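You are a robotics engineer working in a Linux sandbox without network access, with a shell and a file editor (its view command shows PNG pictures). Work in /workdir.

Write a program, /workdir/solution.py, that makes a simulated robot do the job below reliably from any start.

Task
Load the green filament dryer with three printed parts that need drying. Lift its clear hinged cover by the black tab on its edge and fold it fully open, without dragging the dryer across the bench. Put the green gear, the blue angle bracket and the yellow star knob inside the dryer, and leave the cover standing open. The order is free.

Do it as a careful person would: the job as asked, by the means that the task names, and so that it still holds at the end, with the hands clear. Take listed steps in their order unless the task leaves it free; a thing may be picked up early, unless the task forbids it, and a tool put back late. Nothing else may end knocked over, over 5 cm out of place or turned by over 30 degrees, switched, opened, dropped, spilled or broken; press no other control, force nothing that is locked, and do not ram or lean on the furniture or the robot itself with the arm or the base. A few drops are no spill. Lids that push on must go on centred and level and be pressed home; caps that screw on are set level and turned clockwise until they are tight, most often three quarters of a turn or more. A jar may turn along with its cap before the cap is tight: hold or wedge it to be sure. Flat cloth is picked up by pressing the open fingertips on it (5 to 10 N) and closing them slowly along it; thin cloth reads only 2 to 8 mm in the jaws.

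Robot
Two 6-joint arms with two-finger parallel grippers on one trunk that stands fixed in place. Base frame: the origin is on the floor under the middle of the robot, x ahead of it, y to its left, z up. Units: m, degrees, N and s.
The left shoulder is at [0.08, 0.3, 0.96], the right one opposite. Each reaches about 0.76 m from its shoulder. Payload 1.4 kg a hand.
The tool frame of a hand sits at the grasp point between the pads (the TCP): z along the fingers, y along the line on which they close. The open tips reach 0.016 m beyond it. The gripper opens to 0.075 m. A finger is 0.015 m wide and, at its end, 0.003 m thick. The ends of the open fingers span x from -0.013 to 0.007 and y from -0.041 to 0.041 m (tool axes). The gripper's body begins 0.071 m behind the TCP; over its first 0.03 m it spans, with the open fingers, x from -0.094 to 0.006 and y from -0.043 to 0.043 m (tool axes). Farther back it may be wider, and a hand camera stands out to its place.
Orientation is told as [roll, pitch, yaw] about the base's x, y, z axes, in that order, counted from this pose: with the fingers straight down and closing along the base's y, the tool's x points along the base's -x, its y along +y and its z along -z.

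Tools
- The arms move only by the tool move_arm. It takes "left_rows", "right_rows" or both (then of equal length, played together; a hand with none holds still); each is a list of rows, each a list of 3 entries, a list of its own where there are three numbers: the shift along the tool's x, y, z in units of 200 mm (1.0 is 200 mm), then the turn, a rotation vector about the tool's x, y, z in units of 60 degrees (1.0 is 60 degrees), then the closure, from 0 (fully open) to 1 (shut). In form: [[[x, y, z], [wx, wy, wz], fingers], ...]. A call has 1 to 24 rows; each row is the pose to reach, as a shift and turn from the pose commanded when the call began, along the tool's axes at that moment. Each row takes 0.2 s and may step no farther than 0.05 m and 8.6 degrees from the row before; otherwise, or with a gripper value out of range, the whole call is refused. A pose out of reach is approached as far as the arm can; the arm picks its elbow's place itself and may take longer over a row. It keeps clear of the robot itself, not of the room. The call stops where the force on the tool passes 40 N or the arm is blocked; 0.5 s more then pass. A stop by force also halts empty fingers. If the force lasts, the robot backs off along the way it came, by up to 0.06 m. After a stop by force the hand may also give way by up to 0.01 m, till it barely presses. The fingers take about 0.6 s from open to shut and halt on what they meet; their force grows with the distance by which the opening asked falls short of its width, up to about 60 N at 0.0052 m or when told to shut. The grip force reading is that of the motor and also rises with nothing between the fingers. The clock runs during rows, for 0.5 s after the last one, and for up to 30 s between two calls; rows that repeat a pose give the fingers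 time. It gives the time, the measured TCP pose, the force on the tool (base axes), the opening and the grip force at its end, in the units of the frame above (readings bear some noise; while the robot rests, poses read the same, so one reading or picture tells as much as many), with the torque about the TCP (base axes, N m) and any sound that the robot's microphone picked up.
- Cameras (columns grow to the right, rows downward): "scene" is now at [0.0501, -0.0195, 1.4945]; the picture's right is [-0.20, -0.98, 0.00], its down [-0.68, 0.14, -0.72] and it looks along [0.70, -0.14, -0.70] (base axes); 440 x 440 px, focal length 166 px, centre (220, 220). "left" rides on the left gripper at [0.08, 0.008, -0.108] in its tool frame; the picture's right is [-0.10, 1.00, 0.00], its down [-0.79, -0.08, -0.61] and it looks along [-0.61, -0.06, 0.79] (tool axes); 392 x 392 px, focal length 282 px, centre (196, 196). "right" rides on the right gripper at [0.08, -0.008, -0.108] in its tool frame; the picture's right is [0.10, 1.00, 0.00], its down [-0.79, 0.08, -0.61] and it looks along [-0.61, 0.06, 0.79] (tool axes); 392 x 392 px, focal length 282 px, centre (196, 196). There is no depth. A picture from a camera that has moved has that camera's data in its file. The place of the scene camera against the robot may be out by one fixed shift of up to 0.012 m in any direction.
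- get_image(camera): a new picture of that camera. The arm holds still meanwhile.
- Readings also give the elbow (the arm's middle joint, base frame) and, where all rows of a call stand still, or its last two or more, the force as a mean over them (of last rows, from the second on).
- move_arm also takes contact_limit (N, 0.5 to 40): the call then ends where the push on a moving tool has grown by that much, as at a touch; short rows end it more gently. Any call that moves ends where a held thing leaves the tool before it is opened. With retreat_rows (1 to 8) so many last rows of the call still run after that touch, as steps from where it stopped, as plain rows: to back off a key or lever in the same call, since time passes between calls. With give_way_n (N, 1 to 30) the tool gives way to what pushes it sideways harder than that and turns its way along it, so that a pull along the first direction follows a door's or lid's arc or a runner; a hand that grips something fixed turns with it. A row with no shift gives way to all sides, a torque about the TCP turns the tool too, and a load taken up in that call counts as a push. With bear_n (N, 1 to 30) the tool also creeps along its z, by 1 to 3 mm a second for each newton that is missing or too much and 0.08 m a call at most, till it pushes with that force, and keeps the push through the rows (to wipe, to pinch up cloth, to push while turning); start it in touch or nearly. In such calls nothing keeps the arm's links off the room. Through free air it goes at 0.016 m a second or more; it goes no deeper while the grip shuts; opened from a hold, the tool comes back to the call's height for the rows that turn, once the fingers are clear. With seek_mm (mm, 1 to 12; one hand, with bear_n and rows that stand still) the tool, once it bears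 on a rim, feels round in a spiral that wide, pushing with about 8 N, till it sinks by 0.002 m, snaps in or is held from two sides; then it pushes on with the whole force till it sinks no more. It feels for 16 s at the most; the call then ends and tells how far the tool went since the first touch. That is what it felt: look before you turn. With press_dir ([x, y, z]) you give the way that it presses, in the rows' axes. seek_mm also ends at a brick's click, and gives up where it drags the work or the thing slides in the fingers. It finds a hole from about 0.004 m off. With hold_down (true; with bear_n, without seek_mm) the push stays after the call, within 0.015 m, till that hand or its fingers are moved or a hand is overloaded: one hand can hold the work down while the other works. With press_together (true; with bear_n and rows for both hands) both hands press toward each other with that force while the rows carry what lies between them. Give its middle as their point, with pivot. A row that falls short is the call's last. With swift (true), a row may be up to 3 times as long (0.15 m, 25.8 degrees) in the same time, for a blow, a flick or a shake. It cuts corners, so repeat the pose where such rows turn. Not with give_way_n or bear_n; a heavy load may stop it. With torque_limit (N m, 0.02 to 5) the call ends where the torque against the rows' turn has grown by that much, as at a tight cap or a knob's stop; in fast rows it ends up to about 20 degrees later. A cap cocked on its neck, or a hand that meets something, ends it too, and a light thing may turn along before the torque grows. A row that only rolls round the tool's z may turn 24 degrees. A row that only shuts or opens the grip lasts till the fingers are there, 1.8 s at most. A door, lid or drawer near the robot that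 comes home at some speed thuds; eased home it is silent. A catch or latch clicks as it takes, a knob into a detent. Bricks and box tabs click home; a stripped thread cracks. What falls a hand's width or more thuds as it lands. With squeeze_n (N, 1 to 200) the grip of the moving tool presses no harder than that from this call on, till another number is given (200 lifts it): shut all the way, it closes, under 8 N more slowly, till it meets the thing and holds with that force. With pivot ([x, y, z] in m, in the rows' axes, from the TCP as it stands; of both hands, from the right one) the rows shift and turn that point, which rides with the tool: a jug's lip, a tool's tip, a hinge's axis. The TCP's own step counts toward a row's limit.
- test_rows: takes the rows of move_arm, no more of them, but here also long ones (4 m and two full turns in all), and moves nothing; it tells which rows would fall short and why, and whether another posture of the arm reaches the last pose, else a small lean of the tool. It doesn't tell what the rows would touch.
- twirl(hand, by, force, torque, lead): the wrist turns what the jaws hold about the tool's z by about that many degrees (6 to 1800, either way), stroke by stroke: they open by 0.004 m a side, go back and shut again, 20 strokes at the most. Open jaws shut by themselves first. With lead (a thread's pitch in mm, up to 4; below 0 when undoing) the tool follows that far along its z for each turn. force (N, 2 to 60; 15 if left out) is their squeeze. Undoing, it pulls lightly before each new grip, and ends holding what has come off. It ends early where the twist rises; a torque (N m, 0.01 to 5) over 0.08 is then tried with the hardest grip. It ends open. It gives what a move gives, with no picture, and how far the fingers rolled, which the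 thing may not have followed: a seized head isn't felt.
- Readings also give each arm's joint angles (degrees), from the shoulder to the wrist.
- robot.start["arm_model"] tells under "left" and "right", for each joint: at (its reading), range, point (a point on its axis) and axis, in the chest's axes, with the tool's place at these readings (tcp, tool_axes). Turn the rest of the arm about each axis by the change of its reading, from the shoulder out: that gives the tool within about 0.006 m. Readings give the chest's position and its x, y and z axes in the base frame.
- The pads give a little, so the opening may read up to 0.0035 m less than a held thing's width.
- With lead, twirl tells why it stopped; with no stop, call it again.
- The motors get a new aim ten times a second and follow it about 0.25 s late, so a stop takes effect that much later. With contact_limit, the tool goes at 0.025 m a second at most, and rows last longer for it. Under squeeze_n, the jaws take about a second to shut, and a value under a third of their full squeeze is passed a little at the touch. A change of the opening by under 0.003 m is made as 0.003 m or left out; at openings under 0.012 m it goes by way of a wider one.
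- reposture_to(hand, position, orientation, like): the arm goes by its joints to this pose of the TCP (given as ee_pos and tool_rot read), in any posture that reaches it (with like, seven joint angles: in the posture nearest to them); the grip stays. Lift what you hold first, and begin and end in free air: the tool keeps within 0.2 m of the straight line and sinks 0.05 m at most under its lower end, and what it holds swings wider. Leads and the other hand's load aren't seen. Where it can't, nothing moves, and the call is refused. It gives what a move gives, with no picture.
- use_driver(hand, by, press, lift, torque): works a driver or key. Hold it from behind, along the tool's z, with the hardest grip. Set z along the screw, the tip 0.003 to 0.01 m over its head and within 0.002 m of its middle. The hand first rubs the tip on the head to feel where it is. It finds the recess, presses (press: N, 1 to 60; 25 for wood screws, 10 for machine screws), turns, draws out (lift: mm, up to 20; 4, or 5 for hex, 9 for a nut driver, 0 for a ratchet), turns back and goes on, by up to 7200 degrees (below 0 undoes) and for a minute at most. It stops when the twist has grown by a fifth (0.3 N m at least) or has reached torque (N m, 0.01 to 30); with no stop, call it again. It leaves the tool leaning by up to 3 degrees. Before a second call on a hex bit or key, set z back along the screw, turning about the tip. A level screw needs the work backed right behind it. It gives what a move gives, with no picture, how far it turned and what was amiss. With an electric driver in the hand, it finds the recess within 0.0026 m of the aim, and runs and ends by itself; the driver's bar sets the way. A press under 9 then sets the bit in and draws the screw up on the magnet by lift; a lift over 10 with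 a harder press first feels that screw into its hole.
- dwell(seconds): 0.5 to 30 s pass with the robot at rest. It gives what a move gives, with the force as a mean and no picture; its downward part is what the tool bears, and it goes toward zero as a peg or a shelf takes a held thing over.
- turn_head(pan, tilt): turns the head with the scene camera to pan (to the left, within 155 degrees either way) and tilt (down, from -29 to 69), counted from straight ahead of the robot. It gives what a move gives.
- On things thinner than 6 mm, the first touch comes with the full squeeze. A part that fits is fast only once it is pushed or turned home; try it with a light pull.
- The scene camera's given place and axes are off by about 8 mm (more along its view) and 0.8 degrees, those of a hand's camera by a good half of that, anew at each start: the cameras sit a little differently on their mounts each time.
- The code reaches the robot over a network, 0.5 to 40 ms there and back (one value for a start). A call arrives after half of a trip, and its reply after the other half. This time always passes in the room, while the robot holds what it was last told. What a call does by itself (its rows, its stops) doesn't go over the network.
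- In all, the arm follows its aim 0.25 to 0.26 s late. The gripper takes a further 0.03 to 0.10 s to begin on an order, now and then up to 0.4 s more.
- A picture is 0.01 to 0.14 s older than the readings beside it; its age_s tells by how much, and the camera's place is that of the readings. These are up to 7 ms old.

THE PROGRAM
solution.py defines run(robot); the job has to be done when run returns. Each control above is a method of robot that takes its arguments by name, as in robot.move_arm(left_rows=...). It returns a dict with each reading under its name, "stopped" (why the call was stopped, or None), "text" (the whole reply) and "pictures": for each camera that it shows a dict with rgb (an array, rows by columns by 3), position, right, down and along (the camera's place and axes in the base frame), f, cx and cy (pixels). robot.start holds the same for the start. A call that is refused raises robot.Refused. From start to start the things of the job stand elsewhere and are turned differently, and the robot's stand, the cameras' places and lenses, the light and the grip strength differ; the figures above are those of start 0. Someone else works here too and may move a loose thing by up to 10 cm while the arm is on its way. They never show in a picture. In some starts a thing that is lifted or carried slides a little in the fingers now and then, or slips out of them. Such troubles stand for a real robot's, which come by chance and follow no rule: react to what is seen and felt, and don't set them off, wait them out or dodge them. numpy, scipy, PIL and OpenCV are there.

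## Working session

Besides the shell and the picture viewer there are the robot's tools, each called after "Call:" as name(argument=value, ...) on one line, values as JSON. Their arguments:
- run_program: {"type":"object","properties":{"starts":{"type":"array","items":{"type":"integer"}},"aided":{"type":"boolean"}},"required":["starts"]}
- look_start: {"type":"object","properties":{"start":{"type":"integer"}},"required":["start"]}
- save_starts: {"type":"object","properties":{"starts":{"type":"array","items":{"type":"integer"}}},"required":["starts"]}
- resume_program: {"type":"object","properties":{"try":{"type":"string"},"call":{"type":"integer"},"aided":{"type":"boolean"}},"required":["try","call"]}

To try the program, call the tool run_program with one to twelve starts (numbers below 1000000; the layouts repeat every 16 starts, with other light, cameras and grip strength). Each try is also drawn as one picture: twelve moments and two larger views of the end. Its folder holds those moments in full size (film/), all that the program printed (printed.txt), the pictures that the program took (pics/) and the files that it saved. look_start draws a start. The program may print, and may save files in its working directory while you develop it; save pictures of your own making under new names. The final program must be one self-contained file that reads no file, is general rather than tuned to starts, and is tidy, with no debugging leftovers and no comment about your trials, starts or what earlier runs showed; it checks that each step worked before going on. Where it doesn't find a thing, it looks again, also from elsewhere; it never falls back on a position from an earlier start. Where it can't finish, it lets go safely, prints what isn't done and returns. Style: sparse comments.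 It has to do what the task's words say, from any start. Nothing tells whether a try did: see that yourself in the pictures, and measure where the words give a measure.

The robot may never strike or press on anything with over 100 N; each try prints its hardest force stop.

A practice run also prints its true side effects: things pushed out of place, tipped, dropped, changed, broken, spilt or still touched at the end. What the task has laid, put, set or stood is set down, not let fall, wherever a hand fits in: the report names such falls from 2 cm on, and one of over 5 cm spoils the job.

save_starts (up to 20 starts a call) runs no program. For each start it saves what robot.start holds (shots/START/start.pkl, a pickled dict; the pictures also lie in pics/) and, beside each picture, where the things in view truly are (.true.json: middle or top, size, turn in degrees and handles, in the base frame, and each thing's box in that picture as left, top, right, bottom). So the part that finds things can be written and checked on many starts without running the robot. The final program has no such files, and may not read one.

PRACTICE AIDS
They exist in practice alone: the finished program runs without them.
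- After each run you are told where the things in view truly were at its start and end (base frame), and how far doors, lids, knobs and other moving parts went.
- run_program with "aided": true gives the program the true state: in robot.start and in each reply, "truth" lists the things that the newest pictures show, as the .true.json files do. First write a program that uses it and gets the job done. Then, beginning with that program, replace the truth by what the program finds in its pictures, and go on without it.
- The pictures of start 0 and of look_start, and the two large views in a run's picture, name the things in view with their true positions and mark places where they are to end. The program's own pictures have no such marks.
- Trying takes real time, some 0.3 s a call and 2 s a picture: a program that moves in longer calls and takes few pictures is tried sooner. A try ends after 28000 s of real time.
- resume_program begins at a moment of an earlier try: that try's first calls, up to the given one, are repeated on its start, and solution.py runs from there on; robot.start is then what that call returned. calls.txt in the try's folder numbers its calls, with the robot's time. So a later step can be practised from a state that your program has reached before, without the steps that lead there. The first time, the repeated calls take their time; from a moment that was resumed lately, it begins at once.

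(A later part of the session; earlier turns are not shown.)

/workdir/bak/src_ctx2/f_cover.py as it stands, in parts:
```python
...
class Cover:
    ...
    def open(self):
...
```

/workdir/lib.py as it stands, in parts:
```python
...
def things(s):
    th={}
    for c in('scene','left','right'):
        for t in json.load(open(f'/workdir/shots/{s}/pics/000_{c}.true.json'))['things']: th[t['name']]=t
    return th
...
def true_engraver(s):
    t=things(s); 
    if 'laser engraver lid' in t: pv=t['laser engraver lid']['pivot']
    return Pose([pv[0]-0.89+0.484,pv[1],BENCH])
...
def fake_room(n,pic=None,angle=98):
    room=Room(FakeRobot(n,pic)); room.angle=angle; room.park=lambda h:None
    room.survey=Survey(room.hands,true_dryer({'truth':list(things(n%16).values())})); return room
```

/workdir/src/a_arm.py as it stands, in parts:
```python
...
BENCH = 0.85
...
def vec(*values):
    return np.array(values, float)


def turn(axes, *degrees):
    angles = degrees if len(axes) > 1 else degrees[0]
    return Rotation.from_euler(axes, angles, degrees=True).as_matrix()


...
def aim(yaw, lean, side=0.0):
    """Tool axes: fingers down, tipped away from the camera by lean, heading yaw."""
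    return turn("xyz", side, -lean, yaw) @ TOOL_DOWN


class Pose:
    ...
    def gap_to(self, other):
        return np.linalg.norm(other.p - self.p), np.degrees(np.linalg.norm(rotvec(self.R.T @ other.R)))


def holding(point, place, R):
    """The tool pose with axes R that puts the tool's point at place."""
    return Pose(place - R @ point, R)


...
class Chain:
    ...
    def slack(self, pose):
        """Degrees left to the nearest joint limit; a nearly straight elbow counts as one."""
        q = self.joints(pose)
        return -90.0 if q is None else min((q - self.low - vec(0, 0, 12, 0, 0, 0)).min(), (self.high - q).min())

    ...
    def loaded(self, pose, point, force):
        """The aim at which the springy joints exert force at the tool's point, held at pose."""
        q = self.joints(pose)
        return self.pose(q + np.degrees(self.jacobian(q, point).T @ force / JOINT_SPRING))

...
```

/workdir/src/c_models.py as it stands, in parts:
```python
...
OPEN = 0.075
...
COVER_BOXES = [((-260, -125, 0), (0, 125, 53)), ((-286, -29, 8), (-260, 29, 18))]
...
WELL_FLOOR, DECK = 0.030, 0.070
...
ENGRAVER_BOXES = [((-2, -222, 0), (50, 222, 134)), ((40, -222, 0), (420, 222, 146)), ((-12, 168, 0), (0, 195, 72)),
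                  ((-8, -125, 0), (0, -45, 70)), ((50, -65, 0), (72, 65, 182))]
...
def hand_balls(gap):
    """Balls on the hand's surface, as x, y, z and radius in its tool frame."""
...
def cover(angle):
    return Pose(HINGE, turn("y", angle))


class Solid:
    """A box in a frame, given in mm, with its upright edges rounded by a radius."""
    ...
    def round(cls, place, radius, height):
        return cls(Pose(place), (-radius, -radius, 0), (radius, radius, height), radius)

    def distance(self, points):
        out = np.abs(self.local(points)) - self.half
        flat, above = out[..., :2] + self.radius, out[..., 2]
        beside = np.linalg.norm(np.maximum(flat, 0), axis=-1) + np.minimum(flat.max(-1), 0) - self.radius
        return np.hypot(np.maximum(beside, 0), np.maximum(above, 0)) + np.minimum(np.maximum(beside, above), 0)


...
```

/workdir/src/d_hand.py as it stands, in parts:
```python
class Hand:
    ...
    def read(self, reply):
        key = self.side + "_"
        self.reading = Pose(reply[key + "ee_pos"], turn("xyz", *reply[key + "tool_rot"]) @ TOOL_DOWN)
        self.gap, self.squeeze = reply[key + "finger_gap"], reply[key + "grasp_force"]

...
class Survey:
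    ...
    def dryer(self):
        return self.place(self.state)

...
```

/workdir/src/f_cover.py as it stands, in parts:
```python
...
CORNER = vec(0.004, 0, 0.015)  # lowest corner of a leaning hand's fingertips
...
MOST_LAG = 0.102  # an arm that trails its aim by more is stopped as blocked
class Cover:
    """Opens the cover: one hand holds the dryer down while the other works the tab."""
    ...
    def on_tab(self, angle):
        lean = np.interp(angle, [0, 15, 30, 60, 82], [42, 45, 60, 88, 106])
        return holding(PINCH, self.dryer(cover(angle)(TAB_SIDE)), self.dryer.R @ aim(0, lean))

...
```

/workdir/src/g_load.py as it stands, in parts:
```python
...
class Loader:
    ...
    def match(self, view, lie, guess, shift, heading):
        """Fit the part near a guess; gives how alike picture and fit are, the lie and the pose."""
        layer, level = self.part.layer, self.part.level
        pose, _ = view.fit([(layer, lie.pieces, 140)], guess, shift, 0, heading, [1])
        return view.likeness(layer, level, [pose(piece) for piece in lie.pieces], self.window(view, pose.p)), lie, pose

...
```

```bash
cd /workdir && cat t14.py && cat lib.py && cat dev.py && cat ex.py && ls
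```

```text
from lib import *
B=hand_balls(0.0)
for lean in (41,45,48,52,56,60):
  row=[]
  for n in (0,1,3,4,7,13,14):
    room=fake_room(n,None,0); c=Cover(room); h=c.holder
    spot=vec(0.016,h.sign*0.1,DECK); R=aim(-h.sign*15,lean,-h.sign*14)
    c.bearing=room.dryer@holding(CORNER,spot,R)
    way=c.dryer.R@vec(0.4,-0.1*h.sign,-1)
    F=next(f for f in np.arange(40,0,-0.5) if c.bearing.gap_to(p:=h.chain.loaded(c.bearing,CORNER,f*way))[0]<MOST_LAG)
    pts=c.bearing(B[:,:3])
    cl=min(min((Solid(room.dryer@cover(a),*b).distance(pts)-B[:,3]).min() for b in COVER_BOXES) for a in range(6,60,2))
    low=(pts[:,2]-B[:,3]).min()-BENCH
    row.append(f"{F:.0f}N {c.bearing.gap_to(p)[1]:.0f}deg sl{h.chain.slack(p):.0f}/{h.chain.slack(c.bearing):.0f}")
  print(lean,'clear %.3f low %.3f'%(cl,low),' | '.join(row))
import glob
from vis import *
for _f in sorted(glob.glob('/workdir/src/*.py')): exec(compile(open(_f).read(),_f,'exec'))
STARTS=(0,1,3,4,6,7,9,10,13,14)
def T(r,n): return next((t for t in r.get('truth',[]) if t['name']==n),None)
def true_dryer(r):
    lid=T(r,'filament dryer lid'); piv=np.array(lid['pivot']); ax=lid['axis']; hd=np.array(lid['handles'][0])
    yaw=np.degrees(np.arctan2(piv[1]-hd[1],piv[0]-hd[0])) if lid['now']<5 else np.degrees(np.arctan2(-ax[0],ax[1])); return Pose(piv,turn('z',yaw))@Pose([-0.304,0,-0.071])
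def overlay(v,marks,pose,k=2,im=None,reach=2.5):
    if im is None: im=cv2.resize(v.rgb,None,fx=k,fy=k,interpolation=cv2.INTER_CUBIC)
    P,n,e,c,seen=v.edges(marks,pose,reach); px=v.project(pose(P))
    for a,b,w,s,nn in zip(px,e,c,seen,n):
        if s<0.5: continue
        ok=w>0.5 and abs((a-b)@nn)<1.2
        cv2.circle(im,tuple(np.int32(((a+.5)*k-.5)*16)),14,(255,0,255) if ok else (0,255,255),-1,cv2.LINE_AA,4)
    return im
def things(s):
    th={}
    for c in('scene','left','right'):
        for t in json.load(open(f'/workdir/shots/{s}/pics/000_{c}.true.json'))['things']: th[t['name']]=t
    return th
def chains(s):
    st=pickle.load(open(f'/workdir/shots/{s}/start.pkl','rb'))
    return {k:Chain(st['arm_model'][k],st['chest position']) for k in('left','right')}

SCENES=[sorted(glob.glob(f'/workdir/runs/015_start{s}/*scene.pkl'))[-1] for s in(1,7,14,5)]+[f'/workdir/runs/009_start{s}/scene.pkl' for s in STARTS]
def wire(v,pieces,pose,im,k,col=(255,0,255)):
    for pc in pieces:
        px=v.project(pose(pc)); h=cv2.convexHull(np.int32(((px+.5)*k-.5)*16)); cv2.polylines(im,[h],True,col,1,cv2.LINE_AA,4)
    return im
import re
def startno(f): return int(re.search(r'start(\d+)',f).group(1))%16
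def true_engraver(s):
    t=things(s); 
    if 'laser engraver lid' in t: pv=t['laser engraver lid']['pivot']
    return Pose([pv[0]-0.89+0.484,pv[1],BENCH])
class FakeRobot:
    def __init__(s,n,pic=None): s.start=pickle.load(open(f'/workdir/shots/{n%16}/start.pkl','rb')); s.pic=pic
    def get_image(s,camera): return {'pictures':{camera:s.pic}}
def fake_room(n,pic=None,angle=98):
    room=Room(FakeRobot(n,pic)); room.angle=angle; room.park=lambda h:None
    room.survey=Survey(room.hands,true_dryer({'truth':list(things(n%16).values())})); return room


import pickle, sys, traceback, time
np.set_printoptions(precision=4,suppress=True,linewidth=200)
LOGF=open('dev.txt','w')
def log(*a): print(*a,file=LOGF,flush=True)
def T(r,n): return next((t for t in r.get('truth',[]) if t['name']==n),None)
class Spy:
    def __init__(s,robot): s._r=robot; s.last=robot.start; s.n=0; s.pics=0; s.lastpic={}
    def __getattr__(s,k):
        f=getattr(s._r,k)
        if k in('start','Refused'): return f
        def call(**kw):
            r=f(**kw); s.n+=1
            if k=='get_image':
                s.pics+=1; s.lastpic=r; pickle.dump({'pictures':r['pictures'],'truth':r.get('truth',[]),'state':{a:b for a,b in s.last.items() if a not in('pictures','truth','text','arm_model')},'side':kw['camera']},open(f'p{s.pics:03d}_{kw["camera"]}.pkl','wb'))
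            else: s.last=r
            return r
        return call
def where(skip=2):
    return '>'.join(f.name for f in traceback.extract_stack()[:-skip] if f.name not in('<module>','run','follow','straight','play','_play','call','main') and 'solution' in f.filename)[-46:]
_play=play
def play(paths,**o):
    ok=_play(paths,**o)
    for h in paths:
        r=h.robot.last; lid=T(r,'filament dryer lid'); d=T(r,'filament dryer')
        extra=[(k,v) for k,v in r.items() if 'out of reach' in k or 'sound' in k or 'hear' in k]
        log(h.robot.n,h.side[0],r['clock'],where(),h.pose.p.round(3),'e',((h.pose.p-h.aim.p)*1000).round(0),'F',np.round(r[h.side+'_wrist_force']),'gap',h.gap,r[h.side+'_grasp_force'],r['stopped'] or '',extra or '',f"lid {lid['now']}" if lid else '',(d['centre'],d['yaw'],d['tilt']) if d else '')
    return ok
_fit=View.fit
def fit(v,marks,guess,*a,**k):
    pose,share=_fit(v,marks,guess,*a,**k); fit.n+=1
    if 'match' not in where(): log('   fit',fit.n,where(),marks[0][0],'share %.2f'%share,'at',pose.p.round(4),'moved',((pose.p-guess.p)*1000).round(1),np.degrees(rotvec(pose.R@guess.R.T)).round(1))
    if 'match' not in where() and (share>0.35 or v.rgb.shape[0]==392):
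        im=cv2.resize(v.rgb,None,fx=2,fy=2,interpolation=cv2.INTER_CUBIC)
        P,n,e,c,seen=v.edges(marks,pose,2.5); px=v.project(pose(P))
        for a,b,w,s,nn in zip(px,e,c,seen,n):
            if s>0.5: cv2.circle(im,tuple(np.int32(((a+.5)*2-.5)*16)),14,(255,0,255) if w>0.5 and abs((a-b)@nn)<1.2 else (0,255,255),-1,cv2.LINE_AA,4)
        cv2.imwrite(f'fit{fit.n:03d}.jpg',im[...,::-1])
    return pose,share
fit.n=0; View.fit=fit
_upd=Survey.update
def upd(s,h,seen):
    ok=_upd(s,h,seen); log('   survey',ok,h.offsets.round(1),s.state[12:].round(4)); return ok
Survey.update=upd

NAMES={'green gear':'plastic gear','blue angle bracket':'plastic bracket','yellow star knob':'yellow knob'}
def ptruth(robot,part):
    t=T(robot.lastpic,NAMES[part.name]) if hasattr(robot,'lastpic') else None
    return (t['centre'],t['yaw'],t['tilt']) if t else ''
_Finit=Failed.__init__
def Finit(s,*a): _Finit(s,*a); log('!! FAILED',where(),*a); print('F:',*a)
Failed.__init__=Finit
def drawpart(v,part,lie,pose,name):
    im=cv2.resize(v.rgb,None,fx=2,fy=2,interpolation=cv2.INTER_CUBIC)
    for pc in lie.pieces:
        px=v.project(pose(pc)); h=cv2.convexHull(np.int32(((px+.5)*2-.5)*16)); cv2.polylines(im,[h],True,(255,0,255),1,cv2.LINE_AA,4)
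    cv2.imwrite(name,im[...,::-1])
_match=Loader.match
def match(s,v,lie,guess,shift,heading):
    r=_match(s,v,lie,guess,shift,heading); s.matches=getattr(s,'matches',[])+[r]
    if 'follow_part' in where():
        log('   follow',s.room.robot.pics,s.part.name,'alike %.2f'%r[0],r[2].p.round(4),round(r[2].yaw()),'moved',((r[2].p-guess.p)*1000).round(1),ptruth(s.room.robot,s.part))
        drawpart(v,s.part,r[1],r[2],f'part{s.room.robot.pics:03d}.jpg')
    return r
Loader.match=match
_rec=Loader.recognise
def rec(s,v):
    s.matches=[]; ok=_rec(s,v)
    best=sorted(s.matches,key=lambda m:-m[0])
    log('   recognise',s.room.robot.pics,s.part.name,ok,[(round(m[0],2),s.part.lies.index(m[1]),round(m[2].yaw())) for m in best[:4]],best[0][2].p.round(4) if best else '',ptruth(s.room.robot,s.part))
    if best: drawpart(v,s.part,best[0][1],best[0][2],f'part{s.room.robot.pics:03d}.jpg')
    return ok
Loader.recognise=rec
_plan=Loader.plan
def plan(s):
    t=time.process_time(); p=_plan(s)
    log('   plan',s.part.name,p.hand.side,'grip',p.grip.width,p.grip.point.round(3),np.round(p.angles),'place',s.room.dryer.inv()(p.place.p).round(3),'%.1fs'%(time.process_time()-t)); return p
Loader.plan=plan
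_fn=Room.find_neighbours
def fn(s,v):
    _fn(s,v); log('   neighbours',s.engraver and s.engraver.p.round(3),s.spool and s.spool.p.round(3))
Room.find_neighbours=fn
_run=run
def run(robot):
    spy=Spy(robot); _run(spy); print('calls',spy.n,'pics',spy.pics,'clock',spy.last['clock'])
import sys
open('/workdir/solution.py','w').write(''.join(open(f).read() for f in sys.argv[1:]))
bak
cal_d.py
cal_e.py
cal_f.py
cal_k.py
cal_k2.py
cal_p.py
dev.py
dev.txt
dm.py
e1.py
e10.py
e11.py
e12.py
e2.py
e3.py
e4.py
e5.py
e6.py
e7.py
e8.py
e9.py
ed.py
ev.sh
ex.py
kin.py
kin_data.pkl
lg.sh
lib.py
lib0.py
m1.py
mont.py
pics
pm.py
reach.py
runs
sh.sh
shape.py
shots
solution.py
src
st.py
start0
stiff.py
t1.py
t10.py
t11.py
t12.py
t13.py
t14.py
t15.py
t2.py
t3.py
t4.py
t5.py
t6.py
t7.py
t8.py
t9.py
tab.py
vis.py
```

```bash
cd /workdir; cat lg.sh st.py dm.py
```

```text
#!/bin/bash
# lg.sh RUN PATTERN [width]
grep -E "$2" runs/$1/dev.txt | grep -v -E ' fit |neighbours' | sed -E 's/np.float64//g; s/ [_a-z>]*>(stow|lift|take_tab)>/ /; s/ [_a-z>]*open_cover>/ /; s/gap ([0-9.]+) ([0-9.]+)/g\1 \2/; s/ +/ /g; s/\. /  /g; s/ +/ /g; s/; the commanded pose is now the measured one//; s/(lid [-0-9.]+) \(.*/\1/; s/ lid 98.0//; s/(green|blue angle|yellow star) //; s/\.\]/]/g' | cut -c1-${3:-170}
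import re,sys,glob,numpy as np
for d in sorted(sum([glob.glob(f'runs/{a}*') for a in sys.argv[1:]],[])):
    L=open(d+'/dev.txt').read().split('\n')
    un=[l for l in L if 'unlatch' in l and not l.startswith('!!')]
    n=len(un)//2
    def e(l): return np.linalg.norm([float(x) for x in re.search(r' e \[(.*?)\]',l).group(1).split()])
    lag=[round(e(l)) for l in un[-4:-2]]
    sh=lambda k:[float(re.search(r'share (\S+)',l).group(1)) for l in L if k in l and 'share' in l]
    al=[float(re.search(r'alike (\S+)',l).group(1)) for l in L if 'follow ' in l and 'alike' in l]
    rc=[float(m.group(1)) for l in L if 'recognise' in l and (m:=re.search(r'float64\((\S+?)\)',l))]
    gaps=[re.search(r'gap (\S+)',l).group(1) for l in L if 'pick>grip' in l]
    plans=[re.sub(r' +',' ',re.search(r'(left|right) grip (\S+) \[.*?\] (\[.*?\])',l).group(3)).replace('.','') for l in L if ' plan ' in l]
    rel=[l for l in L if 'swing_up' in l][-1:]
    stops=[l[:90] for l in L if re.search(r'gap \S+ \S+ \w',l) and 'lid' not in l.split('gap')[1][:20] or 'out of reach' in l]
    print(d[5:],'F',6+2*n,'lag',lag,'sight',min(sh('sight_dryer')),'ov',max(sh('overview>best_fit')),'cal',sh('calibrate'),'fol',min([a for a in al if a>0.1],default=None),'rec',min(rc,default=None),gaps,''.join(plans),stops)
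import re,sys,glob
for d in sorted(sum([glob.glob(f'runs/{a}*') for a in sys.argv[1:]],[])):
    last=None; prev=''
    for l in open(d+'/dev.txt'):
        m=re.search(r'\(\[(\S+), (\S+), \S+\], (\S+), (\S+)\)\s*$',l)
        if m and ' lid ' in l:
            if last and m.groups()!=last: print(d[5:],re.sub(r' +',' ',l)[:175].strip(),'<-',last[:3])
            last=m.groups()
```

```bash
cd /workdir && ls runs | tail -40; grep -n "unlatch\|swing_up\|FAILED" runs/025_start7/dev.txt | cut -c1-220 | head -70
```

```text
013_start3
014_start3
015_start1
015_start14
015_start5
015_start7
016_start0
017_start14
017_start3
017_start7
017_start9
018_start11
018_start2
018_start8
018_start9
019_start1
019_start10
019_start12
019_start13
019_start15
019_start4
019_start5
019_start6
020_start12
021_start1
021_start4
021_start7
021_start8
022_start4
022_start7
022_start8
023_start4
024_start10
024_start3
024_start4
024_start7
025_start0
025_start13
025_start3
025_start7
66:31 r 48.3 _run>load_dryer>open_cover>lift>unlatch [0.439 0.013 0.94 ] e [ -2.  -5. -28.] F [ 4.  1. -7.] gap 0.056 42.4   lid 0.0 ([0.564, -0.002, 0.885], -97.0, 0)
67:31 l 48.3 _run>load_dryer>open_cover>lift>unlatch [0.454 0.115 0.935] e [ 22. -11.  35.] F [ 0. -0.  6.] gap 0.0 39.8   lid 0.0 ([0.564, -0.002, 0.885], -97.0, 0)
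68:32 r 49.0 _run>load_dryer>open_cover>lift>unlatch [0.439 0.013 0.94 ] e [ -3.  -7. -36.] F [ 5.  3. -8.] gap 0.056 42.6   lid 0.1 ([0.564, -0.002, 0.885], -97.0, 0)
69:32 l 49.0 _run>load_dryer>open_cover>lift>unlatch [0.456 0.115 0.935] e [ 27. -14.  42.] F [0. 0. 8.] gap 0.0 39.6   lid 0.1 ([0.564, -0.002, 0.885], -97.0, 0)
70:33 r 49.8 _run>load_dryer>open_cover>lift>unlatch [0.439 0.013 0.94 ] e [ -3.  -8. -44.] F [  5.   2. -11.] gap 0.056 42.3   lid 0.1 ([0.564, -0.002, 0.885], -97.0, 0)
71:33 l 49.8 _run>load_dryer>open_cover>lift>unlatch [0.456 0.115 0.935] e [ 31. -18.  49.] F [ 0. -1.  9.] gap 0.0 39.7   lid 0.1 ([0.564, -0.002, 0.885], -97.0, 0)
72:34 r 50.5 _run>load_dryer>open_cover>lift>unlatch [0.439 0.013 0.941] e [ -4. -10. -51.] F [  6.   3. -12.] gap 0.0556 42.5   lid 0.1 ([0.564, -0.002, 0.885], -97.0, 0)
73:34 l 50.5 _run>load_dryer>open_cover>lift>unlatch [0.456 0.116 0.934] e [ 35. -20.  55.] F [-2.  1. 11.] gap 0.0 40.4   lid 0.1 ([0.564, -0.002, 0.885], -97.0, 0)
74:35 r 51.3 _run>load_dryer>open_cover>lift>unlatch [0.439 0.013 0.942] e [ -4. -11. -59.] F [  5.   1. -14.] gap 0.0556 42.9   lid 0.1 ([0.564, -0.002, 0.885], -97.0, 0)
75:35 l 51.3 _run>load_dryer>open_cover>lift>unlatch [0.456 0.116 0.934] e [ 39. -23.  62.] F [-2.  0. 13.] gap 0.0 39.7   lid 0.1 ([0.564, -0.002, 0.885], -97.0, 0)
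76:36 r 52.0 _run>load_dryer>open_cover>lift>unlatch [0.439 0.013 0.942] e [ -3. -12. -67.] F [  7.   3. -15.] gap 0.056 42.5   lid 0.1 ([0.564, -0.002, 0.885], -97.0, 0)
77:36 l 52.0 _run>load_dryer>open_cover>lift>unlatch [0.456 0.114 0.933] e [ 43. -28.  68.] F [-3.  0. 15.] gap 0.0 39.8   lid 0.1 ([0.564, -0.002, 0.885], -97.0, 0)
78:37 r 52.8 _run>load_dryer>open_cover>lift>unlatch [0.439 0.013 0.942] e [ -3. -14. -75.] F [  5.   0. -19.] gap 0.056 42.6   lid 0.2 ([0.564, -0.002, 0.885], -97.0, 0)
79:37 l 52.8 _run>load_dryer>open_cover>lift>unlatch [0.456 0.114 0.933] e [ 47. -32.  74.] F [-2.  0. 16.] gap 0.0 40.2   lid 0.2 ([0.564, -0.002, 0.885], -97.0, 0)
80:38 r 53.6 _run>load_dryer>open_cover>lift>unlatch [0.44  0.013 0.943] e [ -3. -15. -82.] F [  8.   1. -20.] gap 0.056 42.5   lid 0.3 ([0.564, -0.002, 0.885], -97.0, 0)
81:38 l 53.6 _run>load_dryer>open_cover>lift>unlatch [0.455 0.112 0.932] e [ 50. -37.  79.] F [-8.  1. 17.] gap 0.0 39.8   lid 0.3 ([0.564, -0.002, 0.885], -97.0, 0)
82:39 r 54.6 _run>load_dryer>open_cover>lift>unlatch [0.448 0.011 0.994] e [0. 0. 0.] F [-2. -3. -2.] gap 0.056 42.4 stopped in row 1 (left hand): the force on the tool passed its limit at 42 N (the readings are from aft
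83:39 l 54.6 _run>load_dryer>open_cover>lift>unlatch [0.46  0.108 0.937] e [0. 0. 0.] F [-2.  1.  0.] gap 0.0 0.1 stopped in row 1 (left hand): the force on the tool passed its limit at 42 N (the readings are from after 
84:!! FAILED _run>load_dryer>open_cover>lift>unlatch the cover's catch did not let go
140:68 r 108.0 _run>load_dryer>open_cover>lift>unlatch [0.441 0.012 0.957] e [ -9.  -9. -30.] F [ 1. -1. -5.] gap 0.056 41.9   lid 3.6 ([0.564, -0.002, 0.885], -97.0, 0)
141:68 l 108.0 _run>load_dryer>open_cover>lift>unlatch [0.451 0.115 0.935] e [20. -6. 29.] F [-2.  0.  7.] gap 0.0 37.2   lid 3.6 ([0.564, -0.002, 0.885], -97.0, 0)
142:69 r 108.8 _run>load_dryer>open_cover>lift>unlatch [0.442 0.012 0.965] e [ -8. -11. -31.] F [ 6.  5. -2.] gap 0.056 42.2   lid 5.2 ([0.564, -0.002, 0.885], -97.0, 0)
143:69 l 108.8 _run>load_dryer>open_cover>lift>unlatch [0.453 0.115 0.935] e [26. -9. 36.] F [1. 0. 8.] gap 0.0 37.6   lid 5.2 ([0.564, -0.002, 0.885], -97.0, 0)
144:70 r 109.5 _run>load_dryer>open_cover>lift>unlatch [0.442 0.012 0.966] e [ -9. -12. -38.] F [ 3.  1. -4.] gap 0.056 42.7   lid 5.6 ([0.564, -0.002, 0.885], -97.0, 0)
145:70 l 109.5 _run>load_dryer>open_cover>lift>unlatch [0.455 0.116 0.934] e [ 32. -12.  43.] F [-1.  1.  8.] gap 0.0 37.9   lid 5.6 ([0.564, -0.002, 0.885], -97.0, 0)
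146:71 r 110.7 n>load_dryer>open_cover>lift>swing_up>swing_up [0.444 0.01  0.973] e [-1.  0. -3.] F [-2. -3. -1.] gap 0.056 25.9   lid 7.4 ([0.564, -0.002, 0.885], -97.0, 0)
147:71 l 110.7 n>load_dryer>open_cover>lift>swing_up>swing_up [0.452 0.115 0.933] e [ 33. -11.  43.] F [3. 0. 7.] gap 0.0 37.8   lid 7.4 ([0.564, -0.002, 0.885], -97.0, 0)
148:73 r 120.0 n>load_dryer>open_cover>lift>swing_up>swing_up [ 0.7   -0.026  1.197] e [-2. -4.  5.] F [-4. -4.  0.] gap 0.056 26.1   lid 83.7 ([0.564, -0.002, 0.885], -97.0, 0)
149:74 r 120.8 n>load_dryer>open_cover>lift>swing_up>swing_up [ 0.7   -0.028  1.197] e [-2. -2.  0.] F [1. 1. 1.] gap 0.056 26.3   lid 83.7 ([0.564, -0.002, 0.885], -97.0, 0)
190:!! FAILED _run>load_dryer>stow>carry it slipped from the fingers
226:!! FAILED _run>load_dryer>stow>carry>carry the hand was stopped on its way into the dryer
247:!! FAILED _run>load_dryer>stow>carry>carry the hand was stopped on its way into the dryer
268:!! FAILED _run>load_dryer>stow>carry>carry the hand was stopped on its way into the dryer
288:!! FAILED _run>load_dryer>stow>carry it slipped from the fingers
328:!! FAILED _run>load_dryer>stow>carry it slipped from the fingers
351:!! FAILED _run>load_dryer>stow>plan>plan no hand can take it where it lies
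354:!! FAILED _run>load_dryer>stow>plan>plan no hand can take it where it lies
357:!! FAILED _run>load_dryer>stow>plan>plan no hand can take it where it lies
```

```bash
cd /workdir && sed -n 25,68p runs/025_start7/dev.txt | cut -c1-230; sed -n 82,84p runs/025_start7/dev.txt
```

```text
   fit 17 pen_cover>overview>fn>find_neighbours>best_fit red share 0.70 at [ 0.4824 -0.4047  0.85  ] moved [-0.4 -3.8 -0. ] [-0. -0. -0.]
   fit 18 pen_cover>overview>fn>find_neighbours>best_fit red share 0.04 at [0.5467 0.4156 0.85  ] moved [ 0.8 -0.2  0. ] [-0.   0.   0.1]
   fit 19 verview>fn>find_neighbours>find_spool>best_fit dark share 0.45 at [0.4674 0.4077 0.8499] moved [ 7.1 -4.2  0.2] [ 0. -0.  0.]
   fit 20 verview>fn>find_neighbours>find_spool>best_fit dark share 0.51 at [0.4693 0.4064 0.8501] moved [ 1.3 -5.6  0.1] [-0. -0. -0.]
   fit 21 verview>fn>find_neighbours>find_spool>best_fit dark share 0.36 at [ 0.4811 -0.285   0.85  ] moved [ 1.1 -1.   0. ] [-0. -0.  0.]
   neighbours [ 0.482 -0.405  0.85 ] [0.46  0.412 0.85 ]
   fit 22 _run>load_dryer>open_cover>cover_angle dark share 0.34 at [ 0.7289 -0.0233  0.939 ] moved [13.2 -6.5 19. ] [0. 0. 0.]
   fit 23 _run>load_dryer>open_cover>cover_angle dark share 0.65 at [0.7136 0.0004 0.9047] moved [ -2.2  17.3 -15.3] [-0.1 -0.   0. ]
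   fit 24 _run>load_dryer>open_cover>cover_angle dark share 0.40 at [ 0.7427 -0.0094  0.9408] moved [27.   7.4 20.8] [-0.   0.2 -0. ]
   fit 25 _run>load_dryer>open_cover>cover_angle dark share 0.88 at [ 0.7152 -0.0162  0.9195] moved [-0.5  0.7 -0.5] [-0. -0. -0.]
10 l 18.8 er>open_cover>lift>hold_down>face_dryer>travel [0.364 0.043 0.982] e [-3. -1.  2.] F [-1.  1. -0.] gap 0.0752 0.2   lid -0.0 ([0.564, -0.002, 0.885], -97.0, 0)
   fit 26 en_cover>lift>hold_down>face_dryer>sight_dryer olive share 0.86 at [0.4202 0.0149 0.852 ] moved [ 6.4 -3.5  2. ] [-0.  -0.7  0.8]
   fit 27 en_cover>lift>hold_down>face_dryer>sight_dryer olive share 0.61 at [0.4203 0.0148 0.8521] moved [ 6.5 -3.5  2.1] [ 0.1 -0.7  0.7]
   survey True [-0.1  0.   0.1  0.3 -0.6 -0.2] [ 0.4156  0.0137 -6.5335]
12 l 21.9 run>load_dryer>open_cover>lift>hold_down>swing [0.397 0.121 0.976] e [-0. -1. -2.] F [-0. -2. -1.] gap 0.0752 0.0   lid -0.0 ([0.564, -0.002, 0.885], -97.0, 0)
   fit 28 ad_dryer>open_cover>lift>hold_down>sight_dryer olive share 0.61 at [0.4167 0.0095 0.8467] moved [ 1.1 -4.2 -3.3] [-0.2  0.6 -0.2]
   fit 29 ad_dryer>open_cover>lift>hold_down>sight_dryer olive share 0.53 at [0.416  0.0108 0.8475] moved [ 0.4 -2.9 -2.5] [0.2 0.3 0.2]
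   survey True [ 0.5  0.1 -0.2  0.1 -1.  -1. ] [ 0.4199  0.0137 -6.8804]
14 l 24.5 run>load_dryer>open_cover>lift>hold_down>swing [0.439 0.116 0.96 ] e [-4.  0. -2.] F [-5.  2. -1.] gap 0.0 40.4   lid -0.0 ([0.564, -0.002, 0.885], -97.0, 0)
15 l 25.4 d_dryer>open_cover>lift>hold_down>settle>shift [0.448 0.114 0.951] e [ 0. -1.  6.] F [ 2. -2.  3.] gap 0.0 40.3   lid -0.0 ([0.564, -0.002, 0.885], -97.0, 0)
16 l 26.2 d_dryer>open_cover>lift>hold_down>settle>shift [0.444 0.115 0.943] e [ 1. -1.  5.] F [-0. -1.  1.] gap 0.0 40.1   lid -0.0 ([0.564, -0.002, 0.885], -97.0, 0)
17 l 27.5 run>load_dryer>open_cover>lift>hold_down>shift [0.449 0.114 0.936] e [ 7. -4. 14.] F [ 1. -0.  4.] gap 0.0 40.5   lid -0.0 ([0.564, -0.002, 0.885], -97.0, 0)
18 l 28.7 _run>load_dryer>open_cover>lift>hold_down [0.452 0.114 0.935] e [16. -9. 28.] F [-1.  0.  5.] gap 0.0 40.1   lid -0.0 ([0.564, -0.002, 0.885], -97.0, 0)
19 r 34.1 yer>open_cover>lift>take_tab>face_dryer>travel [0.367 0.    0.986] e [-0.  0.  6.] F [1. 2. 2.] gap 0.0752 0.1   lid -0.0 ([0.564, -0.002, 0.885], -97.0, 0)
   fit 30 pen_cover>lift>take_tab>face_dryer>sight_dryer olive share 0.78 at [0.4126 0.0181 0.8478] moved [-7.3  4.4 -2.2] [-0.   1.3  1.5]
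   fit 31 pen_cover>lift>take_tab>face_dryer>sight_dryer olive share 0.59 at [0.4124 0.0181 0.848 ] moved [-7.6  4.4 -2. ] [-0.   1.3  1.5]
   survey True [-0.3  0.   0.  -0.4 -1.2 -0.8] [ 0.4207  0.0147 -6.7426]
21 r 37.1 _run>load_dryer>open_cover>lift>take_tab>swing [0.408 0.017 0.961] e [-3.  1.  4.] F [3. 3. 2.] gap 0.0752 0.1   lid -0.0 ([0.564, -0.002, 0.885], -97.0, 0)
   fit 32 oad_dryer>open_cover>lift>take_tab>sight_dryer olive share 0.86 at [0.4214 0.0138 0.8508] moved [ 0.7 -0.9  0.8] [0.1 0.1 0.1]
   fit 33 oad_dryer>open_cover>lift>take_tab>sight_dryer olive share 0.57 at [0.4186 0.0127 0.8533] moved [-2.1 -2.   3.3] [-0.6 -1.5 -0.7]
   survey True [-0.1  0.1  0.  -0.3 -1.3 -0.9] [ 0.4206  0.0145 -6.7682]
23 r 39.7 ad_dryer>open_cover>lift>take_tab>settle>shift [0.429 0.011 0.947] e [-2. -1.  5.] F [-5. -4. -1.] gap 0.0752 0.1   lid -0.0 ([0.564, -0.002, 0.885], -97.0, 0)
24 r 40.4 ad_dryer>open_cover>lift>take_tab>settle>shift [0.43  0.014 0.946] e [-1. -0.  5.] F [2. 2. 2.] gap 0.0752 0.1   lid -0.0 ([0.564, -0.002, 0.885], -97.0, 0)
   fit 34 oad_dryer>open_cover>lift>take_tab>sight_dryer olive share 0.90 at [0.4207 0.0135 0.8503] moved [ 0.  -1.1  0.3] [-0.1  0.1 -0.1]
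   fit 35 oad_dryer>open_cover>lift>take_tab>sight_dryer olive share 0.58 at [0.4238 0.0154 0.8476] moved [ 3.1  0.9 -2.4] [0.8 2.2 0.7]
   survey True [-0.1  0.1  0.  -0.3 -1.4 -1. ] [ 0.4204  0.0145 -6.8205]
26 r 42.9 ad_dryer>open_cover>lift>take_tab>settle>shift [0.438 0.01  0.938] e [-2. -2.  3.] F [-4. -3. -1.] gap 0.0752 0.0   lid -0.0 ([0.564, -0.002, 0.885], -97.0, 0)
27 r 43.6 ad_dryer>open_cover>lift>take_tab>settle>shift [0.442 0.013 0.939] e [-1. -0.  3.] F [-4. -4. -1.] gap 0.0752 0.1   lid -0.0 ([0.564, -0.002, 0.885], -97.0, 0)
28 r 44.4 ad_dryer>open_cover>lift>take_tab>settle>shift [0.441 0.013 0.939] e [1. 1. 2.] F [1. 0. 0.] gap 0.0752 0.0   lid -0.0 ([0.564, -0.002, 0.885], -97.0, 0)
29 r 45.4 ad_dryer>open_cover>lift>take_tab>settle>shift [0.441 0.012 0.938] e [2. 2. 1.] F [6. 8. 1.] gap 0.0752 0.0   lid -0.0 ([0.564, -0.002, 0.885], -97.0, 0)
30 r 46.9 _run>load_dryer>open_cover>lift>take_tab>grip [0.44  0.011 0.938] e [1. 1. 1.] F [3. 4. 2.] gap 0.0556 42.7   lid 0.0 ([0.564, -0.002, 0.885], -97.0, 0)
31 r 48.3 _run>load_dryer>open_cover>lift>unlatch [0.439 0.013 0.94 ] e [ -2.  -5. -28.] F [ 4.  1. -7.] gap 0.056 42.4   lid 0.0 ([0.564, -0.002, 0.885], -97.0, 0)
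31 l 48.3 _run>load_dryer>open_cover>lift>unlatch [0.454 0.115 0.935] e [ 22. -11.  35.] F [ 0. -0.  6.] gap 0.0 39.8   lid 0.0 ([0.564, -0.002, 0.885], -97.0, 0)
32 r 49.0 _run>load_dryer>open_cover>lift>unlatch [0.439 0.013 0.94 ] e [ -3.  -7. -36.] F [ 5.  3. -8.] gap 0.056 42.6   lid 0.1 ([0.564, -0.002, 0.885], -97.0, 0)
39 r 54.6 _run>load_dryer>open_cover>lift>unlatch [0.448 0.011 0.994] e [0. 0. 0.] F [-2. -3. -2.] gap 0.056 42.4 stopped in row 1 (left hand): the force on the tool passed its limit at 42 N (the readings are from after the stop); the commanded pose is now the measured one  lid 11.9 ([0.564, -0.002, 0.885], -97.0, 0)
39 l 54.6 _run>load_dryer>open_cover>lift>unlatch [0.46  0.108 0.937] e [0. 0. 0.] F [-2.  1.  0.] gap 0.0 0.1 stopped in row 1 (left hand): the force on the tool passed its limit at 42 N (the readings are from after the stop); the commanded pose is now the measured one  lid 11.9 ([0.564, -0.002, 0.885], -97.0, 0)
!! FAILED _run>load_dryer>open_cover>lift>unlatch the cover's catch did not let go
```

```bash
cd /workdir && ls shots && cat > t16.py <<'EOF'
from lib import *
B=hand_balls(0.0); BO=hand_balls(OPEN)
NS=[int(n) for n in sorted(os.listdir('shots'),key=int) if int(n)<16]
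rooms=[]
for n in NS:
    room=fake_room(n,None,0)
    try: room.engraver=true_engraver(n)
    except Exception as e: pass
    th=things(n); sp=[t for k,t in th.items() if 'spool' in k]
    if sp: room.spool=Pose([*sp[0]['centre'][:2],BENCH])
    rooms.append(room)
print([Cover(r).holder.side[0] for r in rooms])
for yaw,lean,side,roll in [(15,45,14,0),(15,48,14,0),(15,45,14,20),(15,45,14,30),(15,45,14,40),(15,45,14,50),(15,40,14,40),(15,40,14,50),(15,36,14,50),(15,36,14,60),(15,40,8,45),(25,40,14,45),(5,40,14,45),(15,32,14,70)]:
  caps=[];cl=[];hh=[];ob=[];sl=[]
  for room in rooms:
    c=Cover(room); h=c.holder
    spot=vec(0.016,h.sign*0.1,DECK); R=aim(-h.sign*yaw,lean,-h.sign*side)
    R1=R@turn('z',roll); R2=R@turn('z',-roll)
    R=R1 if (R1@vec(-1,0,0))[1]*h.sign>(R2@vec(-1,0,0))[1]*h.sign else R2
    c.bearing=room.dryer@holding(CORNER,spot,R)
    way=c.dryer.R@vec(0.4,-0.1*h.sign,-1)
    F=next(f for f in np.arange(40,0,-0.5) if c.bearing.gap_to(p:=h.chain.loaded(c.bearing,CORNER,f*way))[0]<MOST_LAG)
    caps.append((F,c.bearing.gap_to(p)[1])); sl.append(min(h.chain.slack(p),h.chain.slack(c.bearing)))
    pts=c.bearing(B[:,:3])
    slid=pts+c.dryer.R@vec(0.016,-0.005*h.sign,0)
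    up=B[:,2]<-0.02
    cl.append(min(min((Solid(room.dryer@cover(a),*b).distance(slid)-B[:,3])[up].min() for b in COVER_BOXES) for a in range(2,60,2)))
    hh.append(min((np.linalg.norm(c.on_tab(a)(BO[:,:3])[:,None]-pts,axis=2)-BO[:,3][:,None]-B[:,3]).min() for a in range(0,40,4)))
    S=([Solid(room.engraver,*b) for b in ENGRAVER_BOXES] if room.engraver else [])+([Solid.round(room.spool.p,102,66)] if room.spool else [])
    ob.append(min((s.distance(pts)-B[:,3]).min() for s in S) if S else 1)
  caps=np.array(caps)
  print((yaw,lean,side,roll),'cap',np.sort(caps[:,0])[[0,1,len(caps)//2,-1]],'deg',caps[:,1].max().round(),'lid %.0f hands %.0f obst %.0f slack %.0f'%(1000*min(cl),1000*min(hh),1000*min(ob),min(sl)))
EOF
sed -i '1s/^/import os\n/' t16.py; python3 t16.py
```

```text
0
1
10
11
12
13
14
15
2
3
4
5
6
7
8
9
['r', 'r', 'l', 'l', 'l', 'l', 'r', 'l', 'r', 'r', 'r', 'l', 'r', 'r', 'r', 'r']
(15, 45, 14, 0) cap [16.  20.  22.  23.5] deg 20.0 lid -2 hands 21 obst 60 slack 42
(15, 48, 14, 0) cap [15.  18.5 20.5 21.5] deg 20.0 lid 3 hands 20 obst 63 slack 39
(15, 45, 14, 20) cap [15.5 19.5 21.5 23.5] deg 20.0 lid -5 hands 35 obst 41 slack 41
(15, 45, 14, 30) cap [15. 19. 21. 23.] deg 20.0 lid -1 hands 36 obst 34 slack 40
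(15, 45, 14, 40) cap [14.5 18.5 20.5 22.5] deg 20.0 lid 3 hands 37 obst 32 slack 38
(15, 45, 14, 50) cap [14. 18. 20. 22.] deg 20.0 lid 8 hands 40 obst 27 slack 36
(15, 40, 14, 40) cap [16.  20.5 23.5 25. ] deg 20.0 lid 2 hands 35 obst 27 slack 43
(15, 40, 14, 50) cap [15.5 20.  22.5 24.5] deg 20.0 lid 5 hands 39 obst 21 slack 42
(15, 36, 14, 50) cap [16.5 21.5 24.5 26.5] deg 20.0 lid 2 hands 38 obst 16 slack 42
(15, 36, 14, 60) cap [16.  21.  23.5 25.5] deg 20.0 lid 6 hands 35 obst 18 slack 32
(15, 40, 8, 45) cap [16.  20.5 23.  24.5] deg 20.0 lid 3 hands 28 obst 32 slack 44
(25, 40, 14, 45) cap [16.  21.5 25.  27. ] deg 20.0 lid -0 hands 43 obst 12 slack 45
(5, 40, 14, 45) cap [15.5 19.5 21.5 23. ] deg 20.0 lid 9 hands 32 obst 33 slack 38
(15, 32, 14, 70) cap [16.5 21.5 25.  27. ] deg 21.0 lid 9 hands 16 obst 22 slack 22
```

```bash
cd /workdir && cat > sl.py <<'EOF'
import re,sys,glob,numpy as np
for d in sorted(sum([glob.glob(f'runs/{a}*') for a in sys.argv[1:]],[])):
    L=open(d+'/dev.txt').read().split('\n'); st=None; side=None; out=[]; un=[]
    for l in L:
        if 'survey True' in l and (not out): st=[float(x) for x in re.findall(r'\[(.*?)\]',l)[1].split()]
        if 'FAILED' in l or 'swing_up' in l: break
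        m=re.match(r'\d+ (\w) \S+ (\S*) \[(.*?)\]',l)
        if not m: continue
        if 'hold_down' in l: side=m.group(1)
        if m.group(1)==side and ('hold_down' in l and 'swing' not in l and 'travel' not in l or 'unlatch' in l):
            p=np.array([float(x) for x in m.group(3).split()]); a=np.radians(st[2]); dx=p[:2]-st[:2]
            q=(round(1000*(dx[0]*np.cos(a)+dx[1]*np.sin(a))+7.8),round(1000*abs(-dx[0]*np.sin(a)+dx[1]*np.cos(a))-4),round(1000*(p[2]-0.92)-13.4))
            (un if 'unlatch' in l else out).append(q)
    print(d[5:],side,out[-3:],'->',len(un),un[-2:])
EOF
python3 sl.py 018 019 021 024 025
```

```text
018_start11 l [(18, 100, 9), (20, 99, 4), (21, 100, 3)] -> 5 [(18, 98, 2), (18, 98, 2)]
018_start2 l [(20, 100, 12), (22, 99, 5), (22, 99, 4)] -> 8 [(25, 103, -1), (25, 103, -2)]
018_start8 l [(19, 101, 12), (22, 100, 4), (22, 100, 3)] -> 6 [(28, 106, 1), (28, 106, 1)]
018_start9 r [(19, 102, 12), (21, 99, 4), (22, 100, 3)] -> 6 [(23, 103, 1), (23, 103, 1)]
019_start1 r [(20, 99, 11), (21, 99, 3), (21, 100, 2)] -> 6 [(18, 97, 0), (18, 98, 0)]
019_start10 r [(19, 99, 11), (21, 99, 4), (21, 100, 3)] -> 6 [(20, 99, 2), (20, 99, 1)]
019_start12 r [(19, 101, 11), (21, 101, 5), (21, 101, 4)] -> 6 [(23, 105, 2), (23, 105, 1)]
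019_start13 r [(18, 101, 9), (21, 100, 4), (21, 101, 3)] -> 6 [(21, 100, 2), (21, 101, 1)]
019_start15 r [(19, 100, 10), (21, 98, 5), (22, 99, 4)] -> 8 [(22, 102, -1), (22, 103, -3)]
019_start4 l [(22, 99, 11), (21, 99, 4), (22, 101, 4)] -> 6 [(19, 102, 2), (19, 102, -1)]
019_start5 l [(18, 98, 10), (20, 98, 4), (21, 99, 3)] -> 6 [(22, 102, 1), (22, 103, -1)]
019_start6 r [(20, 101, 11), (20, 102, 4), (20, 102, 2)] -> 5 [(25, 111, 1), (25, 111, 1)]
021_start1 r [(20, 101, 11), (20, 100, 3), (20, 101, 2)] -> 6 [(17, 99, 0), (17, 99, 0)]
021_start4 l [(21, 100, 10), (22, 98, 5), (22, 100, 4)] -> 6 [(20, 102, 3), (20, 102, 0)]
021_start7 l [(18, 100, 9), (23, 99, 4), (23, 100, 3)] -> 9 [(23, 103, -4), (23, 103, -4)]
021_start8 l [(20, 100, 13), (21, 100, 4), (21, 100, 3)] -> 7 [(27, 106, 1), (27, 107, -1)]
024_start10 r [(17, 100, 9), (22, 98, 3), (27, 98, 2)] -> 8 [(32, 101, 0), (39, 104, -1)]
024_start3 l [(18, 101, 10), (22, 98, 3), (24, 99, 2)] -> 7 [(33, 103, -2), (37, 106, -2)]
024_start4 l [(20, 100, 10), (23, 97, 4), (27, 99, 3)] -> 7 [(29, 101, 1), (31, 102, 0)]
024_start7 l [(17, 100, 8), (24, 99, 3), (26, 100, 3)] -> 9 [(31, 99, -1), (37, 101, -2)]
025_start0 r [(19, 100, 10), (23, 98, 2), (25, 99, 2)] -> 9 [(31, 101, -2), (36, 102, -3)]
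025_start13 r [(19, 101, 10), (23, 99, 3), (26, 100, 3)] -> 5 [(33, 102, 1), (33, 102, 0)]
025_start3 l [(20, 99, 14), (21, 98, 3), (23, 99, 2)] -> 6 [(34, 104, -1), (36, 106, -2)]
025_start7 l [(20, 99, 10), (25, 99, 3), (28, 99, 2)] -> 9 [(31, 98, -1), (36, 94, 4)]
```

```bash
cd /workdir && ls bak && diff bak/src_r021/f_cover.py src/f_cover.py | head -120
```

```text
src_ctx2
src_ctx3
src_r019
src_r021
35c35,36
<     def pressing(self, force):
---
>     def pressing(self, force, lean=0.0):
>         """Press on the dryer's top, the hand leaning back from the cover by so much more."""
37,38c38,40
<         aims = (self.holder.chain.loaded(self.bearing, CORNER, f * way) for f in np.arange(force, 0, -0.5))
<         return next(pose for pose in aims if self.bearing.gap_to(pose)[0] < MOST_LAG)
---
>         rest = holding(CORNER, self.bearing(CORNER), spin(-np.radians(lean) * self.dryer.R[:, 1]) @ self.bearing.R)
>         aims = (self.holder.chain.loaded(rest, CORNER, f * way) for f in np.arange(force, 0, -0.5))
>         return next(pose for pose in aims if rest.gap_to(pose)[0] < MOST_LAG)
51c53
<         R = aim(-hand.sign * 15, 41, -hand.sign * 14)
---
>         R = aim(-hand.sign * 15, 45, -hand.sign * 14)
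68c70
<         hand.swing(self.on_tab(0).shifted(self.dryer.R @ vec(-0.030, 0, 0.018)))
---
>         hand.swing(self.on_tab(room.angle).shifted(self.dryer.R @ vec(-0.030, 0, 0.018)))
71c73
<             hand.settle(self.on_tab(0).shifted(self.dryer.R @ away))
---
>             hand.settle(self.on_tab(room.angle).shifted(self.dryer.R @ away))
75c77
<         self.dryer = self.dryer.shifted(hand.pose(PINCH) - self.dryer(tab))
---
>         self.dryer = self.dryer.shifted(hand.pose(PINCH) - self.dryer(cover(room.angle)(TAB_SIDE)))
92c94
<             if self.angle_of(hand.pose(PINCH), TAB_SIDE) > 3.2:
---
>             if self.angle_of(hand.pose(PINCH), TAB_SIDE) > self.room.angle + 3.2:
100c102
<         play({hand: line(hand.aim, arc[0], 0.015), self.holder: line(self.holder.aim, self.pressing(8), 0.015)}, squeeze_n=25)
---
>         play({hand: line(hand.aim, arc[0], 0.015), self.holder: line(self.holder.aim, self.pressing(8, 10), 0.015)}, squeeze_n=25)
101a104
>         hand.straight(hand.aim.shifted((hand.pose.p - hand.aim.p) * vec(0, 1, 1)))
114a118
>         self.room.angle = FULLY_OPEN
120,121c124,126
<         hand.straight(hand.aim @ Pose([0, 0, -0.035]), 0.012)
<         hand.grip(0, squeeze_n=45)
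---
>         hand.grip(0, squeeze_n=25)
>         if hand.gap > 0.01:
>             raise Failed("the cover came along with the fingers")
125a131,137
>         self.room.angle = FULLY_OPEN
> 
>     def back_off(self, hand):
>         """Upward first, so that the fingers do not drag what they overhang."""
>         back = vec(-0.055, 0, 0.012 if hand.aim.p[2] > BENCH + 0.2 else 0.045)
>         hand.straight(hand.aim.shifted(0.012 * UP), 0.01)
>         hand.straight(hand.aim.shifted(self.dryer.R @ back), 0.015)
135,137c147
<                 back = vec(-0.055, 0, 0.012 if hand.aim.p[2] > BENCH + 0.2 else 0.045)
<                 hand.straight(hand.aim.shifted(0.01 * UP), 0.01)
<                 hand.straight(hand.aim.shifted(self.dryer.R @ back), 0.015)
---
>                 self.back_off(hand)
145a156
>             self.back_off(self.puller)
150,152c161,162
<         self.hold_down()
<         self.room.angle = max(self.room.angle - 6, 45)
<         self.room.travel(self.puller, self.behind_tab(self.room.angle, 0.03))
---
>         self.room.angle -= 3
>         self.room.travel(self.puller, self.behind_tab(self.room.angle, 0.06))
156,161c166,174
< def cover_state(room, view):
<     for state, angle, shift, least in (("open", FULLY_OPEN, 0.012, 0.75), ("shut", 0.0, 0.004, 0.55)):
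<         if view.fit([("dark", [TAB], 80)], room.dryer @ cover(angle), shift, 0.5, 0.5, [1])[1] > least:
<             room.angle = angle
<             return state
<     return "ajar" if room.angle > 30 else "shut"
---
> def cover_angle(room, view):
>     """How far the cover stands open, by where on its arc the tab shows; as last known if it does not show."""
>     arc = view.project(np.array([room.dryer(cover(angle)(TAB_SIDE)) for angle in range(99)]))
>     for guess, low, high in ((FULLY_OPEN, 91, 98), (80, 62, 90), (68, 62, 90), (0, 0, 3)):
>         seen, share = view.fit([("dark", [TAB], 80)], room.dryer @ cover(guess), 0.004 + guess / 16000, 0.3, 0.3, [1])
>         angle = np.linalg.norm(arc - view.project(seen(TAB_SIDE)), axis=1).argmin()
>         if share > 0.7 and low <= angle <= high:
>             return guess if guess in (0, FULLY_OPEN) else angle
>     return room.angle
169,170c182,183
<         state = cover_state(room, view)
<         if state == "open":
---
>         room.angle = cover_angle(room, view)
>         if room.angle == FULLY_OPEN:
175c188
<                 job.lift() if state == "shut" else job.push()
---
>                 job.push() if room.angle > 15 else job.lift()
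```

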